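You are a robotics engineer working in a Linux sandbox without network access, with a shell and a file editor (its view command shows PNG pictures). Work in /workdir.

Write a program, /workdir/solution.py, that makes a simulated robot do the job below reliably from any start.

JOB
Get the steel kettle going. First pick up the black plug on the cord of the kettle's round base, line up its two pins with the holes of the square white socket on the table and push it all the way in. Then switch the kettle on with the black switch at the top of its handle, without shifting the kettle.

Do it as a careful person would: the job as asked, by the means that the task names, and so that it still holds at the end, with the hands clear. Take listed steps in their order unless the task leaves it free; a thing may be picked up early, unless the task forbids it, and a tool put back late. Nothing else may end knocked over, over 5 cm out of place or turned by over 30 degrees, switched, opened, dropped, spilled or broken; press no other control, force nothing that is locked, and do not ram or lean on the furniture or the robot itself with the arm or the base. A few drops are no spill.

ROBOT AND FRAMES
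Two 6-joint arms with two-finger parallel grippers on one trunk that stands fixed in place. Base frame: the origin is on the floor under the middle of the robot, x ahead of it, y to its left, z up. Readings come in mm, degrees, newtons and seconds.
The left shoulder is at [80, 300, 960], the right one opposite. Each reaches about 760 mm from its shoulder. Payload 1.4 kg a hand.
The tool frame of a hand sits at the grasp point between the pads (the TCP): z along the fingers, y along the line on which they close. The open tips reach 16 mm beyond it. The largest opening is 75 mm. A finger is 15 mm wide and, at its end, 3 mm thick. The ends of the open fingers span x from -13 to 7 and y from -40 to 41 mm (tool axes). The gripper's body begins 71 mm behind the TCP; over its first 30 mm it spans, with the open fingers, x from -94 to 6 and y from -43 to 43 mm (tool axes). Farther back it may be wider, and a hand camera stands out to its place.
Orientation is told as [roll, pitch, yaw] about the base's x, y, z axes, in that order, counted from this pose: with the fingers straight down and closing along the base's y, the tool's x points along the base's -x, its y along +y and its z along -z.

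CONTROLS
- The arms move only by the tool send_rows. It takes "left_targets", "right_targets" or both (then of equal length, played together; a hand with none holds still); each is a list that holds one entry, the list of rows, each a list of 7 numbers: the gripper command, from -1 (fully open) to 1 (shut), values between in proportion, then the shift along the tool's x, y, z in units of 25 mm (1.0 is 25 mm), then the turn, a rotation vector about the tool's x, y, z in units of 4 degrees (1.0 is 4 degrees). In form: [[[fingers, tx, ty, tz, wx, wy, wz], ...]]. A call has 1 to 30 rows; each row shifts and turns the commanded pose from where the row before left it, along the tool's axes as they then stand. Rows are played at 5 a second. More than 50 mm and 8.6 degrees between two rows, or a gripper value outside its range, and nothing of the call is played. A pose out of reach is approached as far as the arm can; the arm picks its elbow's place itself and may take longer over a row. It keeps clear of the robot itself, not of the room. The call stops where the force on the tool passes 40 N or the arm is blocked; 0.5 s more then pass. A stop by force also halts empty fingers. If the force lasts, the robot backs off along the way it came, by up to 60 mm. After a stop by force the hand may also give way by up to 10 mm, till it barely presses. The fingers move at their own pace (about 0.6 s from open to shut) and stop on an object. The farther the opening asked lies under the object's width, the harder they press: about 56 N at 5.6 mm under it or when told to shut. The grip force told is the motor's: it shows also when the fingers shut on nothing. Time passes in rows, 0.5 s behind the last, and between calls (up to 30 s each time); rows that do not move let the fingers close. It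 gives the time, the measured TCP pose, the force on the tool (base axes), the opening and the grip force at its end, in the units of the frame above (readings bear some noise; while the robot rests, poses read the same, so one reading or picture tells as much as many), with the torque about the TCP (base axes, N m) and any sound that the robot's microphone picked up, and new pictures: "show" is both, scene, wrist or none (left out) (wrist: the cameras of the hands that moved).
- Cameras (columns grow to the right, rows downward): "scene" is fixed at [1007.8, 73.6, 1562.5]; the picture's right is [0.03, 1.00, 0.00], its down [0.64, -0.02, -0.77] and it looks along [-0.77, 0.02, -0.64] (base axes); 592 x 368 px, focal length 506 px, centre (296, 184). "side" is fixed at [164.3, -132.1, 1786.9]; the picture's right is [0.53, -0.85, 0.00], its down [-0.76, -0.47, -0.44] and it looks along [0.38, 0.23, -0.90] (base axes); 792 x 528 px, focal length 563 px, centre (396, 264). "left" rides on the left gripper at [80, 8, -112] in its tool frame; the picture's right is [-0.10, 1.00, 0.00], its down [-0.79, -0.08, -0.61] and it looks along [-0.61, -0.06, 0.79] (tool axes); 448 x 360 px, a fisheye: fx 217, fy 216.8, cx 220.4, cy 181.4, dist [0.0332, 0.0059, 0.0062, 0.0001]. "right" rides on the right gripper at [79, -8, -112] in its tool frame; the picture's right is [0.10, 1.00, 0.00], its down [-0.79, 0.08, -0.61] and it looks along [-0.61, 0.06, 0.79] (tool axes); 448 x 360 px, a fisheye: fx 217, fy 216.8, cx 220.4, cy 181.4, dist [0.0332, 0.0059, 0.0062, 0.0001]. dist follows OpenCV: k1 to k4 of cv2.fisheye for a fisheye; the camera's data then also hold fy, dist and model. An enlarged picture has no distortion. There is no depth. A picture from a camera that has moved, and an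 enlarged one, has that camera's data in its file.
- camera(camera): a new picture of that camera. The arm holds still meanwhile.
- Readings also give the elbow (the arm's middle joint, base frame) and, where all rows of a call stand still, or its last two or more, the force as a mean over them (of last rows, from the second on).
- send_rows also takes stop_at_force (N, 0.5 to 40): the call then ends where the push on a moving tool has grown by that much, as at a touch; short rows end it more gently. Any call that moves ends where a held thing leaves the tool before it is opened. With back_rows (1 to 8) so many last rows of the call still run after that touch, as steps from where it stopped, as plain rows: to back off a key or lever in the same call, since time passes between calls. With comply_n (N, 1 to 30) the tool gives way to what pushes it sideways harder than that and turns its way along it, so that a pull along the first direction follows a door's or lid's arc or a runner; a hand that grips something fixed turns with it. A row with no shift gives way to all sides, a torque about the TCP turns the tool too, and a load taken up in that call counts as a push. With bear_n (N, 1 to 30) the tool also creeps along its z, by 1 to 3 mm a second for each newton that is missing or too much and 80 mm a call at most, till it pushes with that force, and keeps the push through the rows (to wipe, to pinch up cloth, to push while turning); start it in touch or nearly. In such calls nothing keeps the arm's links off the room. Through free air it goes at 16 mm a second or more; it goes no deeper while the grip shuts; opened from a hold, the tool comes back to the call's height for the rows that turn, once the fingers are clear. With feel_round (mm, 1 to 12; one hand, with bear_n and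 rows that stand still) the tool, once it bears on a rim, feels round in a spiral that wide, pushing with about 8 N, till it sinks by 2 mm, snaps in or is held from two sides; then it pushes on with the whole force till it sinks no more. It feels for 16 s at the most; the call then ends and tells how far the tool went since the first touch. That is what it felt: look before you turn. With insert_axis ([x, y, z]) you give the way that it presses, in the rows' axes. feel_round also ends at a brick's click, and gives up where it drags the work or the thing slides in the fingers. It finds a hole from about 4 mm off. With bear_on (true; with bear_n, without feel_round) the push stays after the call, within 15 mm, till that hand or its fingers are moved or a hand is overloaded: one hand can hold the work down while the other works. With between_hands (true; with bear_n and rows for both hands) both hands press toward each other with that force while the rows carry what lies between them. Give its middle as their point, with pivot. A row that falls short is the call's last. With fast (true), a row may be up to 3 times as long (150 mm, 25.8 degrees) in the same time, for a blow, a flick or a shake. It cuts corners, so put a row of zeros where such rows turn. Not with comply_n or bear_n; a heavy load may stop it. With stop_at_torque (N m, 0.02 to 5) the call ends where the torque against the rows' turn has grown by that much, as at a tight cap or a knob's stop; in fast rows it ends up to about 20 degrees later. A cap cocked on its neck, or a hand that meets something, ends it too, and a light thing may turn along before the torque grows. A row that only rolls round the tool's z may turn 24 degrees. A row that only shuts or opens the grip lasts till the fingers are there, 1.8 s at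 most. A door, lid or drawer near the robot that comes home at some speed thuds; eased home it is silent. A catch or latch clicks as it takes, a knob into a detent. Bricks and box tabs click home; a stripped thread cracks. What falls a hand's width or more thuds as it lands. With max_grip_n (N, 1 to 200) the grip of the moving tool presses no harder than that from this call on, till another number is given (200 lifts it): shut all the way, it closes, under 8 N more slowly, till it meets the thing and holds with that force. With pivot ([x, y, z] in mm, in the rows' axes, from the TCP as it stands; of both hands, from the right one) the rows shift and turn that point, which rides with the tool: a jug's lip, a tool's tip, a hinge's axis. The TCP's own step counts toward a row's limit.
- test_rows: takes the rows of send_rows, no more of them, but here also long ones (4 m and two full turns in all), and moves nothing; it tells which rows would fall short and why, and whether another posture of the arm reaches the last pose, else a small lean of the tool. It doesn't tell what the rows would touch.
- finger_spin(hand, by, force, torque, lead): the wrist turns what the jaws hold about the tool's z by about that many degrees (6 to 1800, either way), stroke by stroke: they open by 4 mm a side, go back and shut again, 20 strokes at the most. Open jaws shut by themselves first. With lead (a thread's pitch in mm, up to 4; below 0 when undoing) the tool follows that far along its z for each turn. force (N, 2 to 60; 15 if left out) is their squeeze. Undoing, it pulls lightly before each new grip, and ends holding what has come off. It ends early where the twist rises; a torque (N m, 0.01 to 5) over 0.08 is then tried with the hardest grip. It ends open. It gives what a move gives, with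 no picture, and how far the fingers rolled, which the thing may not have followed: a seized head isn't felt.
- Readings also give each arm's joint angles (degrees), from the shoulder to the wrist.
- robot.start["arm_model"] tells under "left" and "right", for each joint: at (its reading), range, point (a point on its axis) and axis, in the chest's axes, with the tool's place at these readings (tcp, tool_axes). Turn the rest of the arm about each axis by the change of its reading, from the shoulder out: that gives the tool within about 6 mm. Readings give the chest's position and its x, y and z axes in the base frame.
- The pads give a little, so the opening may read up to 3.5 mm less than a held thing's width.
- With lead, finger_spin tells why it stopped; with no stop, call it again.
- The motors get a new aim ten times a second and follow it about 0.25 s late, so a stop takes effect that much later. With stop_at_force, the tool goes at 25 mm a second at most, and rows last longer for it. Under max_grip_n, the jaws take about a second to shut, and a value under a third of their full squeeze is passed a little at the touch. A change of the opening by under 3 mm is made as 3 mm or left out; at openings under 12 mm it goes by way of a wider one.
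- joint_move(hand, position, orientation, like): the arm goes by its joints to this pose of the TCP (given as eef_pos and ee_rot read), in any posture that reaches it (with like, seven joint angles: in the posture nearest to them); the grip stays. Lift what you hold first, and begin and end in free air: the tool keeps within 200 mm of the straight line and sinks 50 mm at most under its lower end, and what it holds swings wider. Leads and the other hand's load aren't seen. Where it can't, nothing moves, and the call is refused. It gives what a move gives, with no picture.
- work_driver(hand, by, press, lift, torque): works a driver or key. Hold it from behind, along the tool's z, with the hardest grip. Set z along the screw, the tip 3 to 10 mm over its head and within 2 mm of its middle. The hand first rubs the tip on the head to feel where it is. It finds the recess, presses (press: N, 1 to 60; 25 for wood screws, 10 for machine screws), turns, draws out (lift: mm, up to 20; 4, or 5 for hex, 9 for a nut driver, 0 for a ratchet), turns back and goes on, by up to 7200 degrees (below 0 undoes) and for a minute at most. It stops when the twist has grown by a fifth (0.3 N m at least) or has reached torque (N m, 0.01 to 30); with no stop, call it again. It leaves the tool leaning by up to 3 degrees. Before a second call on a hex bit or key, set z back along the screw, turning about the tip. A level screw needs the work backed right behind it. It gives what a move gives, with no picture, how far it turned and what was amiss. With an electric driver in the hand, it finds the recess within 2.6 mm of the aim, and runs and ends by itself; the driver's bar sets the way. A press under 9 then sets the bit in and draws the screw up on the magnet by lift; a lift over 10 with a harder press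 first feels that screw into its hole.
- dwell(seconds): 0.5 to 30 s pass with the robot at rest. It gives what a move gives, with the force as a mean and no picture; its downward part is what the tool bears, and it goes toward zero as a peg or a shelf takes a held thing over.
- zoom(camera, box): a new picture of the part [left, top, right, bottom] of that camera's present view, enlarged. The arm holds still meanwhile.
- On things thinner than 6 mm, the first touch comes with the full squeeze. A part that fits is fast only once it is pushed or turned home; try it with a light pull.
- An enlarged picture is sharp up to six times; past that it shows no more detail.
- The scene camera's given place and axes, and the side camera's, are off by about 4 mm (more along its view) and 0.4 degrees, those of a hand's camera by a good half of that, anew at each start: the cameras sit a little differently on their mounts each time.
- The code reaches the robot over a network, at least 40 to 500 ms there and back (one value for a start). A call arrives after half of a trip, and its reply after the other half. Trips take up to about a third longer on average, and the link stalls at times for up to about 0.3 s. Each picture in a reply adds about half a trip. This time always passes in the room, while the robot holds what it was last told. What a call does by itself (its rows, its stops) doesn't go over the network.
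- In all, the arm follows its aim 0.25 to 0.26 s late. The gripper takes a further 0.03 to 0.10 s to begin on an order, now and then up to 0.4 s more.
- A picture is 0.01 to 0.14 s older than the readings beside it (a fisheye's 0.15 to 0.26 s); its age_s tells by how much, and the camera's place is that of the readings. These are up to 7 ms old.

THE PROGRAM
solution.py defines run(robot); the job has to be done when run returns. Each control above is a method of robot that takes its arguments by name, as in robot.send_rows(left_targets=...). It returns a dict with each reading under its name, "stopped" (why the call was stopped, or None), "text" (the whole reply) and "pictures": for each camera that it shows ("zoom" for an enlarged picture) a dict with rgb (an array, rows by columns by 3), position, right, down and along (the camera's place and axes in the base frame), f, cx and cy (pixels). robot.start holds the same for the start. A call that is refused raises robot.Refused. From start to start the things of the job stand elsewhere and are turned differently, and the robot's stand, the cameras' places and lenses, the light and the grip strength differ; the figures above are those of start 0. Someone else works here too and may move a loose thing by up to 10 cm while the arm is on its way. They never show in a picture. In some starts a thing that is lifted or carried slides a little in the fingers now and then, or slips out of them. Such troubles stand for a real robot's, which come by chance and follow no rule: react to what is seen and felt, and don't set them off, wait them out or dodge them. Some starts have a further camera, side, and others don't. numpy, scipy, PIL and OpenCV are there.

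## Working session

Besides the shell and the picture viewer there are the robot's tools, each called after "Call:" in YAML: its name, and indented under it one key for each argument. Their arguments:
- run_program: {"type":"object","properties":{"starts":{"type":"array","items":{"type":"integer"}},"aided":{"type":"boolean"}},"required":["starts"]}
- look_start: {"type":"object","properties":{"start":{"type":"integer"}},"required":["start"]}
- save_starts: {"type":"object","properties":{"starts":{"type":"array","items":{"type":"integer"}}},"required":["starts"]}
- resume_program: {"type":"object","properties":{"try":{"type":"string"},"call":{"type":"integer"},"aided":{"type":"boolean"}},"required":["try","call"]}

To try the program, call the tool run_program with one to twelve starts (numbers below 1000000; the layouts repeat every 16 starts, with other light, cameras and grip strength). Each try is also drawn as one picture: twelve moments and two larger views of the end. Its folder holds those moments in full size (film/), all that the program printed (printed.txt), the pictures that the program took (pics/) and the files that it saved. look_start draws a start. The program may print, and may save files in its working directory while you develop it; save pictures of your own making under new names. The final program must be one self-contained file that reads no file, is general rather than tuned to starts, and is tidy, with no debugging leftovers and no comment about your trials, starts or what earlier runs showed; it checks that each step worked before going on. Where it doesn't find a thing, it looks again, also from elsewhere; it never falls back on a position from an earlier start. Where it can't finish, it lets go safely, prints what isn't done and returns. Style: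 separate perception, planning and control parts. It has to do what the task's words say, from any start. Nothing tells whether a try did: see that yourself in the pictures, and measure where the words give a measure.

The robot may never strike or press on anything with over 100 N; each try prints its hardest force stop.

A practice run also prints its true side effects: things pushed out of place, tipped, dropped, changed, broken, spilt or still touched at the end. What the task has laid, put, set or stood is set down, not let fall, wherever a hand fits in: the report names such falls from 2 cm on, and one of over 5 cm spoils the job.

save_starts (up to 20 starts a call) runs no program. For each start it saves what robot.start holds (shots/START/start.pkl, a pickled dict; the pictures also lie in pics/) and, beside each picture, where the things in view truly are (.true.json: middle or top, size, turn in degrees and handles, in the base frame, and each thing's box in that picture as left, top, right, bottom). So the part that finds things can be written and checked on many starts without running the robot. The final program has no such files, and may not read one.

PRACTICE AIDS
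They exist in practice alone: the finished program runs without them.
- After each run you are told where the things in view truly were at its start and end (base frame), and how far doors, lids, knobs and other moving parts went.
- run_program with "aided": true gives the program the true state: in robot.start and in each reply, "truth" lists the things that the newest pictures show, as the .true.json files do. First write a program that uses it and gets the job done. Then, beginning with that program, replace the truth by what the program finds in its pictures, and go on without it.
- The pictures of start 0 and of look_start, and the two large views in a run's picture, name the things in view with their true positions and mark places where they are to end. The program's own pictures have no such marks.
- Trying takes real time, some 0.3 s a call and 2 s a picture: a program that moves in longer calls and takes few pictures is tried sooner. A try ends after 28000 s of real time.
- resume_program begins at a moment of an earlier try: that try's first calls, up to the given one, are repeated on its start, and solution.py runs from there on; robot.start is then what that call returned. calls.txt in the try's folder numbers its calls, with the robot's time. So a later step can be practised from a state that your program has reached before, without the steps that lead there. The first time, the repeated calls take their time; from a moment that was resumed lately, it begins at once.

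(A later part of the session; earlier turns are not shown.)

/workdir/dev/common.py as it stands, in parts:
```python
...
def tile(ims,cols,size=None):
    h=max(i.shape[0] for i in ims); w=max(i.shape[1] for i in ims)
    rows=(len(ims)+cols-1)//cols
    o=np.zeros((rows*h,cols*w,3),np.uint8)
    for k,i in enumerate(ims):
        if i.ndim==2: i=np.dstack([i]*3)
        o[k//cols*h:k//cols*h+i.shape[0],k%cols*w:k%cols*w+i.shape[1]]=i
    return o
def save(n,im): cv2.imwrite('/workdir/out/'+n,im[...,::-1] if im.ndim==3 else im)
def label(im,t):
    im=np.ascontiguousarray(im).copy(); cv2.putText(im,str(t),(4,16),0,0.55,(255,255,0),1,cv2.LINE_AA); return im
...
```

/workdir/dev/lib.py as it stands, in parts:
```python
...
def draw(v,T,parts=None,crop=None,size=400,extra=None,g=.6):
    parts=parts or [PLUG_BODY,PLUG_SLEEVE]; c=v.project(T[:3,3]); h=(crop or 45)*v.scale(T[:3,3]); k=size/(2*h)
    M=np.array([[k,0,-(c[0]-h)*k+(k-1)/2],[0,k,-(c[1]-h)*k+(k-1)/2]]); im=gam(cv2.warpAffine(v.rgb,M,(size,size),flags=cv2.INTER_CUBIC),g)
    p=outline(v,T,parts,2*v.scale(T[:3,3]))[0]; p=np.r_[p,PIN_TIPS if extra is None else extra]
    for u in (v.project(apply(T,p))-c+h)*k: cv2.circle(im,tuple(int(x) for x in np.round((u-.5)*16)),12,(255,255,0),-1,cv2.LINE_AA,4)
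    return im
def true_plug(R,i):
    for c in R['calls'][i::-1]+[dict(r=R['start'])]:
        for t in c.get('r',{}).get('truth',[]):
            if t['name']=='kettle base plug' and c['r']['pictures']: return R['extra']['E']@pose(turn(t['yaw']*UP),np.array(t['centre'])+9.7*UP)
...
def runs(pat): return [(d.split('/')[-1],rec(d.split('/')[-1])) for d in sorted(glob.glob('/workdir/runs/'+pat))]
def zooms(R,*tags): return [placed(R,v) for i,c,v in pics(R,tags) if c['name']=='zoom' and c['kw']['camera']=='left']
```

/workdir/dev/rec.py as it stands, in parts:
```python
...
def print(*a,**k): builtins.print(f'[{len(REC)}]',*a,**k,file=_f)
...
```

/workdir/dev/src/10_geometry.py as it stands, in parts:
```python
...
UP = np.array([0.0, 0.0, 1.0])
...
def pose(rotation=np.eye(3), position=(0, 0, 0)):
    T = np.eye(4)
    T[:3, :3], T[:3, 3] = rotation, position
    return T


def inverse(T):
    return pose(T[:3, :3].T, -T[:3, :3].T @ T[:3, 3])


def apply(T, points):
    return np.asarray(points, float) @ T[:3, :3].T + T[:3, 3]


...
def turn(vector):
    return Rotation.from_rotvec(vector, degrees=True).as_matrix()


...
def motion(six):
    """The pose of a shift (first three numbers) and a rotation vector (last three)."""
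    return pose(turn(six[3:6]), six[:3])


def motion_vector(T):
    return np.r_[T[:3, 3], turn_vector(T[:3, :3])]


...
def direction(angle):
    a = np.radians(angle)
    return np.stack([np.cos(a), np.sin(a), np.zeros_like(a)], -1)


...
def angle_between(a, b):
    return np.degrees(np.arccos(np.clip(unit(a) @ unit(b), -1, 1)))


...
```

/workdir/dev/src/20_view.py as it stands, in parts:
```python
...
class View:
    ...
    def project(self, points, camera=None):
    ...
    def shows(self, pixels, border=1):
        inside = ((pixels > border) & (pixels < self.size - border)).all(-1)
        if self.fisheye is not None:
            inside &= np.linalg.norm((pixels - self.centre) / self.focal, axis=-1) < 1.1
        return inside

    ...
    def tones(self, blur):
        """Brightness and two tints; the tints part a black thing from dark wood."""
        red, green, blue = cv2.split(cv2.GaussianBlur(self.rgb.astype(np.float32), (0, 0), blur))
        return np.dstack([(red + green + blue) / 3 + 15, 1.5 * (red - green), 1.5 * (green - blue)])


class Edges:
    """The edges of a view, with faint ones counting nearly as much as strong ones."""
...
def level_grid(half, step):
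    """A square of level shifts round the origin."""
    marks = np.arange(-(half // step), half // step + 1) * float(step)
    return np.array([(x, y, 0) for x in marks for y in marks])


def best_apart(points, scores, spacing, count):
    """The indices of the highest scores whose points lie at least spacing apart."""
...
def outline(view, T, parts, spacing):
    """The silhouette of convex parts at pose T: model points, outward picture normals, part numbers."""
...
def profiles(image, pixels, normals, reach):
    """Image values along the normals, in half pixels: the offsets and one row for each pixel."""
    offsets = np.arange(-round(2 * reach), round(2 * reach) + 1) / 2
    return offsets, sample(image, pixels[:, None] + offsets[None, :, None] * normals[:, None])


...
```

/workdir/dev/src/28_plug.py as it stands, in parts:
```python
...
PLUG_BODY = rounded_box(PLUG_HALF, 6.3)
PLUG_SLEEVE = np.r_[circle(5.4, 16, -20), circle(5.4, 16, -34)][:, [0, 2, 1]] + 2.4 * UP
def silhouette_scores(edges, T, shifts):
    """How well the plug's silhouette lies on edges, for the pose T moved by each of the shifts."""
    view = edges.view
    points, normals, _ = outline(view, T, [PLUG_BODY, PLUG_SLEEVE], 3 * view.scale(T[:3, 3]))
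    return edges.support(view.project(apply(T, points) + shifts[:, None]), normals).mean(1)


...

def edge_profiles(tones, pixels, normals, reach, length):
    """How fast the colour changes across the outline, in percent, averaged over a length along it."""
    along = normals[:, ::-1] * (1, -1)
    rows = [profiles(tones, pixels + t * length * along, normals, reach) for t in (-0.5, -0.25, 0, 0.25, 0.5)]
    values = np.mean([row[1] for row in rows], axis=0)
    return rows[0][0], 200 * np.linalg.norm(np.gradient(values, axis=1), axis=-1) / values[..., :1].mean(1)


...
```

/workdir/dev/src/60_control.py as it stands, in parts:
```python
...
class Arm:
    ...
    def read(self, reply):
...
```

View /workdir/out/a.png

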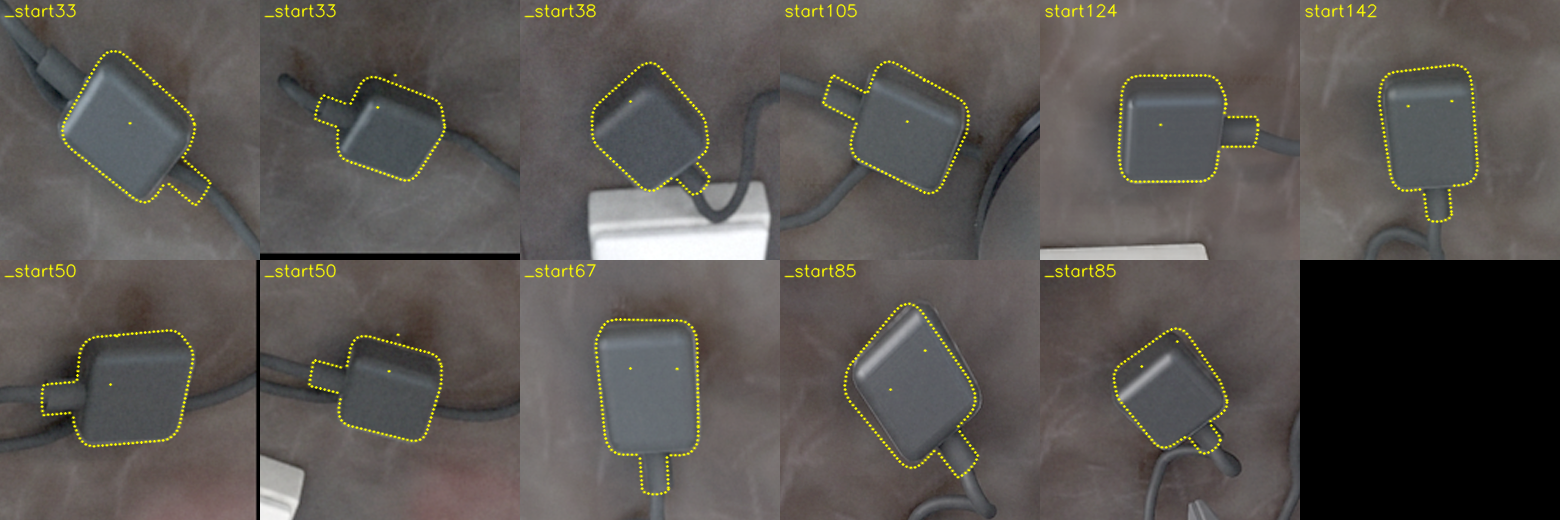

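```bash
cd /workdir/dev; python3 - <<'E'
s=open('src/28_plug.py').read()
a=s.index('def edge_profiles(')
s=s[:a]+'''class PlugFitter:
    """Fits the plug's silhouette in one enlarged view.

    Only sharp edges count: grain, shadows and highlights are soft.
    """

    def __init__(self, view, near):
        self.view, self.scale = view, view.scale(near)
        self.tones = view.tones(max(0.22 * self.scale, 0.8))
        self.random = np.random.default_rng(0)

    def strips(self, T, reach):
        """Across each outline point: the offsets (mm), how edge-like each is, and the point's shift with the pose."""
        view, scale = self.view, self.scale
        points, normals, _ = outline(view, T, [PLUG_BODY, PLUG_SLEEVE], 1.6 * scale)
        pixels = view.project(apply(T, points))
        along = normals[:, ::-1] * (scale, -scale)
        rows = [profiles(self.tones, pixels + t * along, normals, reach * scale) for t in np.linspace(-1.5, 1.5, 5)]
        values = np.mean([row[1] for row in rows], axis=0)
        slope = 2 * scale * np.gradient(values, axis=1)
        slope -= ndimage.median_filter(slope, (1, int(5 * scale) | 1, 1), mode="mirror")
        steps = np.linalg.norm(slope, axis=-1) / values[..., :1].mean(1)
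        strongest = ndimage.maximum_filter1d(steps, int(3 * scale) | 1, axis=1)
        edginess = steps ** 2 / (strongest ** 2 + 0.04 ** 2) * view.shows(pixels, 3)[:, None]
        moves = [((view.project(apply(T @ motion(0.01 * e), points)) - pixels) * normals).sum(1) for e in np.eye(6)]
        return rows[0][0] / scale, edginess, np.array(moves) / (0.01 * scale)

    def fit(self, guess, spread):
        """The best pose within about spread (shift, turn) of a guess, and the share of its outline on edges."""
        spread = np.array(spread, float)
        mean, shape = np.zeros(6), np.diag(spread ** 2)
        for reach, blurs in ((7, (0.9, 0.8, 0.7, 0.5)), (3, (0.5, 0.35, 0.25)), (2, (0.15, 0.1, 0.1))):
            centre = mean
            offsets, edginess, moves = self.strips(guess @ motion(centre), reach)
            step = offsets[1] - offsets[0]
            for blur in blurs:
                table = ndimage.gaussian_filter1d(ndimage.maximum_filter1d(edginess, int(blur / step) | 1), blur / step)
                table[:, [0, -1]] = 0
                trials = self.random.multivariate_normal(mean, shape, 800)
                at = np.clip(np.rint(((trials - centre) @ moves - offsets[0]) / step), 0, len(offsets) - 1).astype(int)
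                scores = table[np.arange(len(table)), at].mean(1) - 0.002 * ((trials / spread) ** 2).sum(1)
                best = trials[np.argsort(-scores)[:30]]
                mean, shape = best.mean(0), 1.5 * np.cov(best.T)
        T = guess @ motion(mean)
        offsets, edginess, _ = self.strips(T, 2)
        return T, edginess[:, np.abs(offsets) < 0.4].max(1).mean() - 0.002 * ((mean / spread) ** 2).sum()
'''
open('src/28_plug.py','w').write(s)
E
cat > t.py <<'E'
from lib import *
import time
ims=[]
for d,R in runs('01[23]_*'):
    P=true_plug(R,len(R['calls'])-1); t=time.time()
    for v in zooms(R,'plug'):
        c=P[:3,3]; e=Edges(v,.6*v.scale(c),.03); e.field=ndimage.gaussian_filter(e.field,.7*v.scale(c)); sh=level_grid(14,2); F=PlugFitter(v,c)
        Y=np.arange(0,360,10); s=np.array([silhouette_scores(e,pose(turn(y*UP),c),sh) for y in Y])
        fits=[F.fit(pose(turn(Y[k]*UP),c+sh[s[k].argmax()]),(2.5,2.5,2,4,3,5)) for k in best_apart(direction(Y),s.max(1),.4,6)]
        fits.sort(key=lambda f:-f[1]); T,sc=fits[0]; alt=[f[1] for f in fits if angle_between(f[0][:3,0],T[:3,0])>30]
        print(d,round(sc,2),round(max(alt),2),motion_vector(inverse(P)@T)); ims.append(label(draw(v,T,size=200),d[-8:]))
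    print(time.time()-t)
save('a.png',tile(ims,9))
E
python3 t.py
```

```text
012_start33 0.89 0.64 [ 1.57 -2.44 -0.66 -3.06  1.43 -1.23]
012_start33 0.89 0.6 [ 0.22  0.86 -1.21 -1.37 -1.5  -0.71]
012_start33 0.88 0.79 [ 0.46 -3.93 -0.73 -3.21 -2.66 -0.95]
0.8859646320343018
012_start38 0.91 0.83 [-2.53  0.07 -2.84 -3.02 -0.54  0.14]
012_start38 0.91 0.83 [ 1.19 -1.14  0.7  -0.59 -0.67  0.6 ]
012_start38 0.93 0.8 [-3.3   1.91 -1.25 -1.62 -0.53 -0.25]
0.8526828289031982
013_start105 0.91 0.82 [-2.85  3.09 -2.5  -0.46 -0.79 -0.17]
013_start105 0.92 0.82 [-1.84  3.69 -2.13 -0.43  0.41 -0.22]
013_start105 0.95 0.82 [-4.17  0.48 -2.6   0.96  0.11  0.6 ]
0.8697323799133301
013_start124 0.93 0.72 [-1.13  0.8  -3.39  1.61  0.28  0.28]
013_start124 0.94 0.75 [ 0.74 -3.48 -2.18  1.58 -2.66  0.88]
013_start124 0.9 0.54 [ 0.32  2.03 -0.77  4.07  1.46 -0.78]
0.8537459373474121
013_start142 0.91 0.75 [-0.43 -1.14 -4.32 -1.35 -0.52 -0.51]
013_start142 0.92 0.74 [ 3.57  0.04 -3.95 -0.31 -0.65 -0.06]
013_start142 0.92 0.76 [-2.48  0.41 -3.32 -0.88 -1.01 -0.27]
0.8147790431976318
013_start50 0.9 0.83 [ 0.66 -0.1  -0.86 -1.51  1.09 -1.29]
013_start50 0.87 0.82 [-1.28  2.39 -0.68  0.03 -0.37 -0.5 ]
013_start50 0.92 0.83 [-0.5  -1.05 -0.35 -1.07 -1.68 -0.58]
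0.8078863620758057
013_start67 0.91 0.78 [-0.93 -0.21 -4.97 -0.67 -0.67 -0.34]
013_start67 0.92 0.78 [ 2.76  1.3  -1.53  1.62 -1.13  0.46]
013_start67 0.87 0.74 [-2.36  2.12 -1.35  1.18  0.76 -1.01]
0.8478829860687256
013_start85 0.89 0.75 [ 0.9   1.07 -1.42 -0.14  0.07 -0.25]
013_start85 0.91 0.79 [ 4.38 -0.39 -2.37 -0.69 -1.83  0.82]
013_start85 0.93 0.75 [-0.08  2.99 -2.12 -1.22  4.42 -0.11]
0.8686120510101318
```

View /workdir/out/a.png

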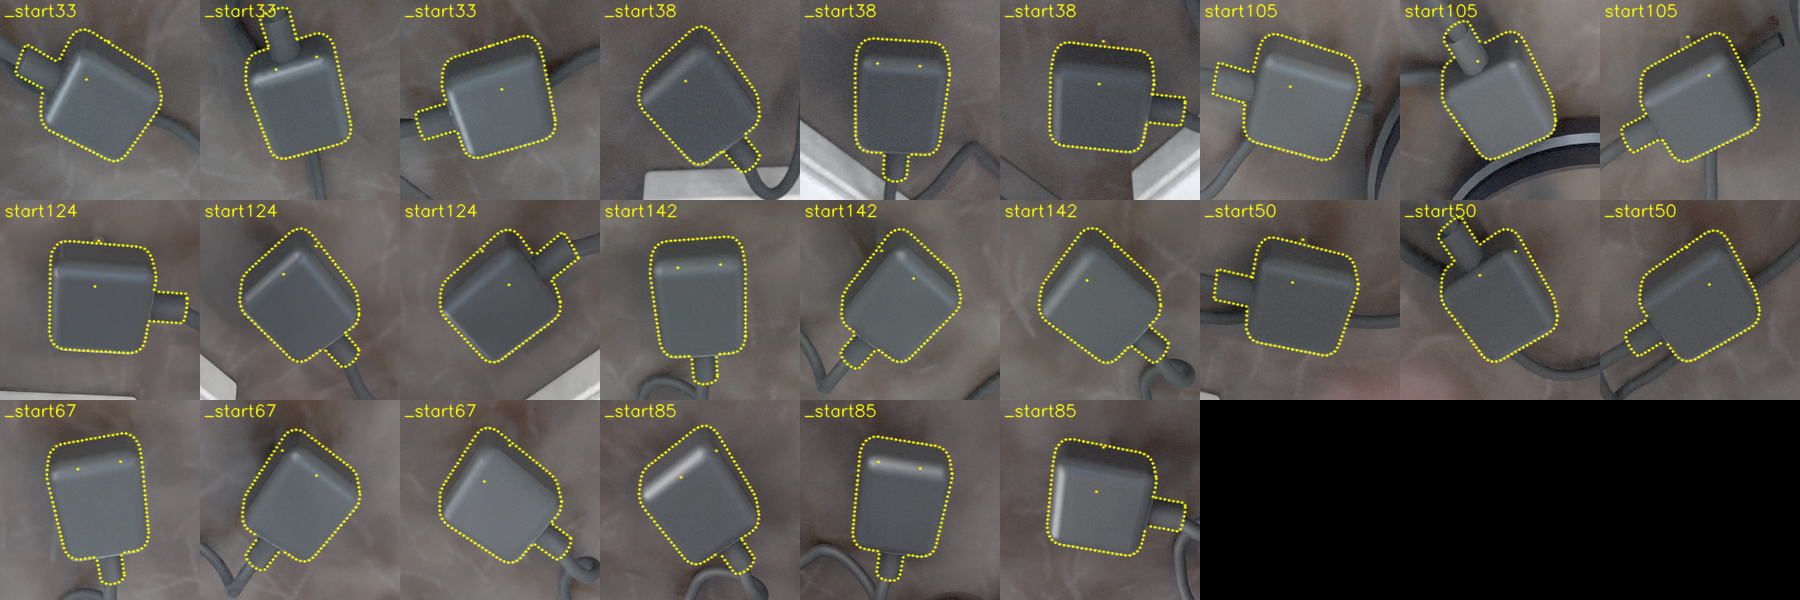

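```bash
cd /workdir/dev && ls -la . src && cat src/10_geometry.py src/20_view.py
```

```text
.:
total 1216
drwxr-xr-x 3 agent agent    4096 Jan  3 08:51 .
drwxr-xr-x 8 agent agent    4096 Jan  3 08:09 ..
-rw-r--r-- 1 agent agent    3804 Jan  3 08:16 base0.py
-rw-r--r-- 1 agent agent 1134312 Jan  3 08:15 cal0.pkl
-rw-r--r-- 1 agent agent    1235 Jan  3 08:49 common.py
-rw-r--r-- 1 agent agent    1126 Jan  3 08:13 e1.py
-rw-r--r-- 1 agent agent    1396 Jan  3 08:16 e2.py
-rw-r--r-- 1 agent agent    5790 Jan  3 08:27 e3.py
-rw-r--r-- 1 agent agent    6986 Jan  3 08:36 e4.py
-rw-r--r-- 1 agent agent    1088 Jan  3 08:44 e5.py
-rw-r--r-- 1 agent agent    3212 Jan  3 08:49 e6.py
-rw-r--r-- 1 agent agent    1381 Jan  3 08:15 kin0.py
-rw-r--r-- 1 agent agent     574 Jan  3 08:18 kin1.py
-rwxr-xr-x 1 agent agent     166 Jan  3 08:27 lg.sh
-rw-r--r-- 1 agent agent    3516 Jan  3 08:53 lib.py
-rw-r--r-- 1 agent agent    1373 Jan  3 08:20 mock.py
-rw-r--r-- 1 agent agent    1473 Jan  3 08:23 rec.py
-rw-r--r-- 1 agent agent     439 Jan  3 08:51 sheet.py
-rw-r--r-- 1 agent agent    5221 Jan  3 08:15 sockfit0.py
drwxr-xr-x 2 agent agent    4096 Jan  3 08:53 src
-rw-r--r-- 1 agent agent     814 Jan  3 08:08 survey.py
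-rw-r--r-- 1 agent agent     809 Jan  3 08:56 t.py
-rw-r--r-- 1 agent agent    2405 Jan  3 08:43 t2.py
-rw-r--r-- 1 agent agent    1115 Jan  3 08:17 v1.py
-rw-r--r-- 1 agent agent    1167 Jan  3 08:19 v2.py

src:
total 64
drwxr-xr-x 2 agent agent 4096 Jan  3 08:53 .
drwxr-xr-x 3 agent agent 4096 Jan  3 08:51 ..
-rw-r--r-- 1 agent agent 5698 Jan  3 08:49 10_geometry.py
-rw-r--r-- 1 agent agent 8373 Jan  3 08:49 20_view.py
-rw-r--r-- 1 agent agent 5165 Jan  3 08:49 22_socket.py
-rw-r--r-- 1 agent agent 2172 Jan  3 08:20 24_calib.py
-rw-r--r-- 1 agent agent 2787 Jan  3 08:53 26_kettle.py
-rw-r--r-- 1 agent agent 3910 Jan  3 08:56 28_plug.py
-rw-r--r-- 1 agent agent 7664 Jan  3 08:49 40_plan.py
-rw-r--r-- 1 agent agent 6860 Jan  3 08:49 60_control.py
"""Plug the kettle's cord into the table socket, then press the kettle's switch.

Lengths are in mm, angles in degrees, poses are 4x4 matrices in the base frame.
The file has five parts: geometry, perception, planning, control and the job itself.
"""
import itertools

import cv2
import numpy as np
from scipy import ndimage
from scipy.optimize import least_squares
from scipy.spatial.transform import Rotation

# ======================================================================================
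# Geometry
# ======================================================================================

UP = np.array([0.0, 0.0, 1.0])
FINGERS_DOWN = np.diag([-1.0, 1.0, -1.0])


def pose(rotation=np.eye(3), position=(0, 0, 0)):
    T = np.eye(4)
    T[:3, :3], T[:3, 3] = rotation, position
    return T


def inverse(T):
    return pose(T[:3, :3].T, -T[:3, :3].T @ T[:3, 3])


def apply(T, points):
    return np.asarray(points, float) @ T[:3, :3].T + T[:3, 3]


def shifted(T, by):
    return pose(T[:3, :3], T[:3, 3] + by)


def turn(vector):
    return Rotation.from_rotvec(vector, degrees=True).as_matrix()


def turn_vector(rotation):
    return Rotation.from_matrix(rotation).as_rotvec(degrees=True)


def motion(six):
    """The pose of a shift (first three numbers) and a rotation vector (last three)."""
    return pose(turn(six[3:6]), six[:3])


def motion_vector(T):
    return np.r_[T[:3, 3], turn_vector(T[:3, :3])]


def unit(vectors):
    return vectors / (np.linalg.norm(vectors, axis=-1, keepdims=True) + 1e-12)


def heading(vector):
    return np.degrees(np.arctan2(vector[1], vector[0]))


def direction(angle):
    a = np.radians(angle)
    return np.stack([np.cos(a), np.sin(a), np.zeros_like(a)], -1)


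def wrap(angle):
    return (angle + 180) % 360 - 180


def angle_between(a, b):
    return np.degrees(np.arccos(np.clip(unit(a) @ unit(b), -1, 1)))


def hand_pose(position, yaw, lean, sideways=0):
    """Fingers pointing down, leaned forward by lean, the hand facing yaw."""
    R = Rotation.from_euler("xyz", [sideways, -lean, yaw], degrees=True).as_matrix()
    return pose(R @ FINGERS_DOWN, position)


class Kinematics:
    """Forward and inverse kinematics of one arm, built from the robot's arm model."""

    HOME = np.array([0.0, 0, 90, 90, 90, 0])  # upper arm upright, fingers straight down

    def __init__(self, start, side):
        model = start["arm_model"][side]
        real = [i for i, axis in enumerate(model["axis"]) if any(axis)]
        T = pose(np.array(start["chest axes"]).T, start["chest position"])
        points, axes = [], []
        for i, home in zip(real, self.HOME):
            point, axis = np.array(model["point"][i]), np.array(model["axis"][i])
            points.append(apply(T, point))
            axes.append(np.round(T[:3, :3] @ axis))
            R = turn(axis * (home - model["at"][i]))
            T = T @ pose(R, point - R @ point)
        self.points, self.axes = np.array(points), np.array(axes)
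        self.limits = np.array(model["range"])[real]
        self.home_tool = pose(FINGERS_DOWN, apply(T, model["tcp"]))
        self.home_wrist = np.r_[self.points[5, :2], self.points[4, 2]]

    def links(self, q):
        """How each of the six links has moved from HOME; q may be a stack of postures."""
        q = np.radians(q - self.HOME)
        T, moved = np.eye(4), []
        for i, (point, axis) in enumerate(zip(self.points, self.axes)):
            K = np.cross(np.eye(3), axis)
            a = q[..., i, None, None]
            R = np.eye(3) + np.sin(a) * K + (1 - np.cos(a)) * K @ K
            step = np.zeros(q.shape[:-1] + (4, 4))
            step[..., :3, :3], step[..., :3, 3], step[..., 3, 3] = R, point - R @ point, 1
            T = T @ step
            moved.append(T)
        return moved

    def tool(self, q):
        return self.links(q)[-1] @ self.home_tool

    def jacobian(self, q, point):
        """Shift (mm) of a point on the tool, and the tool's turn, per radian of each joint."""
        columns = []
        for T, origin, axis in zip(self.links(q), self.points, self.axes):
            axis = T[:3, :3] @ axis
            columns.append(np.r_[np.cross(axis, point - apply(T, origin)), axis])
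        return np.array(columns).T

    def joints(self, T, margin=0.0):
        """The elbow-up posture for a tool pose; None if it isn't margin inside the limits."""
        base, shoulder, elbow, hinge = self.points[:4]
        wrist = apply(T @ inverse(self.home_tool), self.home_wrist) - base
        swing = heading(wrist)
        unswing = turn(-swing * UP)
        rest = Rotation.from_matrix(unswing @ T[:3, :3] @ FINGERS_DOWN)
        pitch, tilt, roll = rest.as_euler("YXZ", degrees=True)
        reach = unswing @ wrist + base - shoulder - turn([0, pitch, 0]) @ (self.home_wrist - hinge)
        upper, fore = elbow - shoulder, hinge - elbow
        a, b, c = (np.hypot(v[0], v[2]) for v in (upper, fore, reach))
        if not abs(a - b) < c < a + b:
            return None
        lift = np.degrees(np.arctan2(reach[0], reach[2]) - np.arccos((a * a + c * c - b * b) / (2 * a * c)))
        bend = np.degrees(np.arccos((c * c - a * a - b * b) / (2 * a * b)) - np.arctan2(fore[0], fore[2]))
        q = self.HOME + np.array([swing, lift, bend, pitch - lift - bend, tilt, roll]) * self.axes.sum(1)
        return q if self.room(q) >= margin else None

    def room(self, q):
        """Degrees left to the nearest joint limit or to a straight elbow."""
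        fore = self.points[3] - self.points[2]
        straight = self.HOME[2] - np.degrees(np.arctan2(fore[0], fore[2]))
        return min(np.min(q - self.limits[:, 0]), np.min(self.limits[:, 1] - q), (q[2] - straight) / 2)


# ======================================================================================
# Perception
# ======================================================================================

class View:
    """A picture with its lens and the camera's pose (x right, y down, z along the view)."""

    def __init__(self, picture):
        self.rgb = picture["rgb"]
        self.size = np.array(self.rgb.shape[1::-1])
        self.focal = np.array([picture["f"], picture.get("fy", picture["f"])])
        self.centre = np.array([picture["cx"], picture["cy"]])
        self.fisheye = picture["dist"] if picture.get("model") == "fisheye" else None
        axes = np.c_[picture["right"], picture["down"], picture["along"]]
        self.pose = pose(Rotation.from_matrix(axes).as_matrix(), picture["position"])
        self.joints = None  # the arm's joint readings, for a hand camera

    @property
    def position(self):
        return self.pose[:3, 3]

    def project(self, points, camera=None):
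        local = apply(inverse(self.pose if camera is None else camera), points)
        across, depth = local[..., :2], local[..., 2:]
        if self.fisheye is None:
            return self.centre + self.focal * across / np.maximum(depth, 1e-3)
        angle = np.arctan2(np.linalg.norm(across, axis=-1, keepdims=True), depth)
        radius = angle * np.polyval([*self.fisheye[::-1], 1], angle ** 2)
        return self.centre + self.focal * unit(across) * radius

    def rays(self, pixels):
        flat = (np.asarray(pixels, float) - self.centre) / self.focal
        radius = np.linalg.norm(flat, axis=-1, keepdims=True)
        if self.fisheye is None:
            angle = np.arctan(radius)
        else:
            angles = np.linspace(0, 1.7, 400)
            angle = np.interp(radius, angles * np.polyval([*self.fisheye[::-1], 1], angles ** 2), angles)
        return np.concatenate([unit(flat) * np.sin(angle), np.cos(angle)], -1) @ self.pose[:3, :3].T

    def on_level(self, pixels, height):
        """Where the rays of these pixels meet a level plane."""
        rays = self.rays(pixels)
        return self.position + rays * (height - self.position[2]) / np.minimum(rays[..., 2:], -1e-3)

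    def shows(self, pixels, border=1):
        inside = ((pixels > border) & (pixels < self.size - border)).all(-1)
        if self.fisheye is not None:
            inside &= np.linalg.norm((pixels - self.centre) / self.focal, axis=-1) < 1.1
        return inside

    def scale(self, point):
        """Pixels per mm at a point."""
        return self.focal[0] / np.linalg.norm(point - self.position)

    def grey(self, blur):
        return cv2.GaussianBlur(self.rgb.astype(np.float32).mean(2), (0, 0), blur)

    def tones(self, blur):
        """Brightness and two tints; the tints part a black thing from dark wood."""
        red, green, blue = cv2.split(cv2.GaussianBlur(self.rgb.astype(np.float32), (0, 0), blur))
        return np.dstack([(red + green + blue) / 3 + 15, 1.5 * (red - green), 1.5 * (green - blue)])


class Edges:
    """The edges of a view, with faint ones counting nearly as much as strong ones."""

    def __init__(self, view, blur, faint=0.05):
        tones = view.tones(blur)
        down, right = np.gradient(tones, axis=(0, 1))
        steps = ((right + 1j * down) ** 2).sum(2) * 2 * np.pi * (blur / tones[..., 0]) ** 2
        strongest = ndimage.maximum_filter(np.abs(steps), int(2 * blur) | 1)
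        self.view, self.field = view, (steps / (strongest + faint ** 2)).astype(np.complex64)

    def support(self, pixels, normals):
        """Near 1 where an edge has the given normal, near -1 where one runs across, else 0."""
        column, row = np.moveaxis(np.clip(pixels, 0, self.view.size - 1).astype(int), -1, 0)
        return (self.field[row, column] * (normals[..., 0] - 1j * normals[..., 1]) ** 2).real * self.view.shows(pixels)


def sample(image, pixels):
    """Bilinear values of an image, with one or more channels, at pixel positions."""
    at = [pixels[..., 1] - 0.5, pixels[..., 0] - 0.5]
    if image.ndim == 2:
        return ndimage.map_coordinates(image, at, order=1, mode="nearest")
    return np.stack([sample(image[..., c], pixels) for c in range(image.shape[2])], -1)


def rounded_box(half, radius, middle=(0, 0, 0), steps=5):
    """Points on the corners of a box with rounded edges; their hull is the box."""
    a, b = (g.ravel() for g in np.meshgrid(*[np.linspace(0, np.pi / 2, steps)] * 2))
    octant = np.c_[np.cos(a) * np.cos(b), np.sin(a) * np.cos(b), np.sin(b)]
    corner = np.array(half) - radius + radius * np.unique(octant.round(6), axis=0)
    return np.concatenate([corner * s for s in itertools.product((-1, 1), repeat=3)]) + middle


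def circle(radius, count, height=0.0):
    return radius * direction(np.arange(count) * 360 / count) + height * UP


def level_grid(half, step):
    """A square of level shifts round the origin."""
    marks = np.arange(-(half // step), half // step + 1) * float(step)
    return np.array([(x, y, 0) for x in marks for y in marks])


def best_apart(points, scores, spacing, count):
    """The indices of the highest scores whose points lie at least spacing apart."""
    scores, chosen = scores.astype(float), []
    while len(chosen) < count and np.isfinite(scores).any():
        chosen.append(scores.argmax())
        scores[np.linalg.norm(points - points[chosen[-1]], axis=1) < spacing] = -np.inf
    return chosen


def hull(pixels):
    return cv2.convexHull(pixels.astype(np.float32), returnPoints=False).ravel()


def outside_hull(polygon, pixels):
    """Roughly how far pixels lie outside a convex polygon; below zero inside."""
    edges = unit(np.roll(polygon, -1, 0) - polygon)
    normals = np.c_[edges[:, 1], -edges[:, 0]]
    return (pixels @ normals.T - (polygon * normals).sum(1)).max(-1)


def outline(view, T, parts, spacing):
    """The silhouette of convex parts at pose T: model points, outward picture normals, part numbers."""
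    pixels = [view.project(apply(T, part)) for part in parts]
    corners = [hull(p) for p in pixels]
    points, normals, owners = [], [], []
    for k, (part, uv, i) in enumerate(zip(parts, pixels, corners)):
        j = np.roll(i, -1)
        edges = uv[j] - uv[i]
        run = np.r_[0, np.cumsum(np.linalg.norm(edges, axis=1))]
        at = np.arange(0, run[-1], max(spacing, run[-1] / 400))
        e = np.searchsorted(run, at, "right") - 1
        t = ((at - run[e]) / (run[e + 1] - run[e]))[:, None]
        free = np.ones(len(at), bool)
        for other in range(len(parts)):
            if other != k:
                free &= outside_hull(pixels[other][corners[other]], uv[i[e]] + t * edges[e]) > 1
        points.append((part[i[e]] * (1 - t) + part[j[e]] * t)[free])
        normals.append(unit(np.c_[edges[e, 1], -edges[e, 0]])[free])
        owners.append(np.full(free.sum(), k))
    return np.concatenate(points), np.concatenate(normals), np.concatenate(owners)


def profiles(image, pixels, normals, reach):
    """Image values along the normals, in half pixels: the offsets and one row for each pixel."""
    offsets = np.arange(-round(2 * reach), round(2 * reach) + 1) / 2
    return offsets, sample(image, pixels[:, None] + offsets[None, :, None] * normals[:, None])


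def peaks(offsets, response):
    """The offset and height of each row's highest point, to a fraction of a step."""
    k = np.clip(response.argmax(1), 1, len(offsets) - 2)
    before, top, after = (response[np.arange(len(k)), k + d] for d in (-1, 0, 1))
    fraction = np.clip((after - before) / (2 * (2 * top - before - after) + 1e-9), -1, 1)
    return offsets[k] + fraction * (offsets[1] - offsets[0]), top


def adjust(T, residuals, tolerance, prior=None, rounds=3):
    """Robust least squares for a pose. residuals and prior map a pose to misfits."""
    nudges = [motion(0.01 * e) for e in np.eye(6)]

    def linearised(function):
        r = function(T)
        return r, np.array([function(T @ nudge) - r for nudge in nudges]).T / 0.01

    for _ in range(rounds):
        r, J = linearised(residuals)
        weight = 1 / (tolerance ** 2 + r ** 2)
        H, g = J.T @ (J * weight[:, None]) + 1e-4 * np.eye(6), J.T @ (weight * r)
        if prior is not None:
            r, J = linearised(prior)
            H, g = H + J.T @ J, g + J.T @ r
        T = T @ motion(-np.linalg.solve(H, g))
    return T
```

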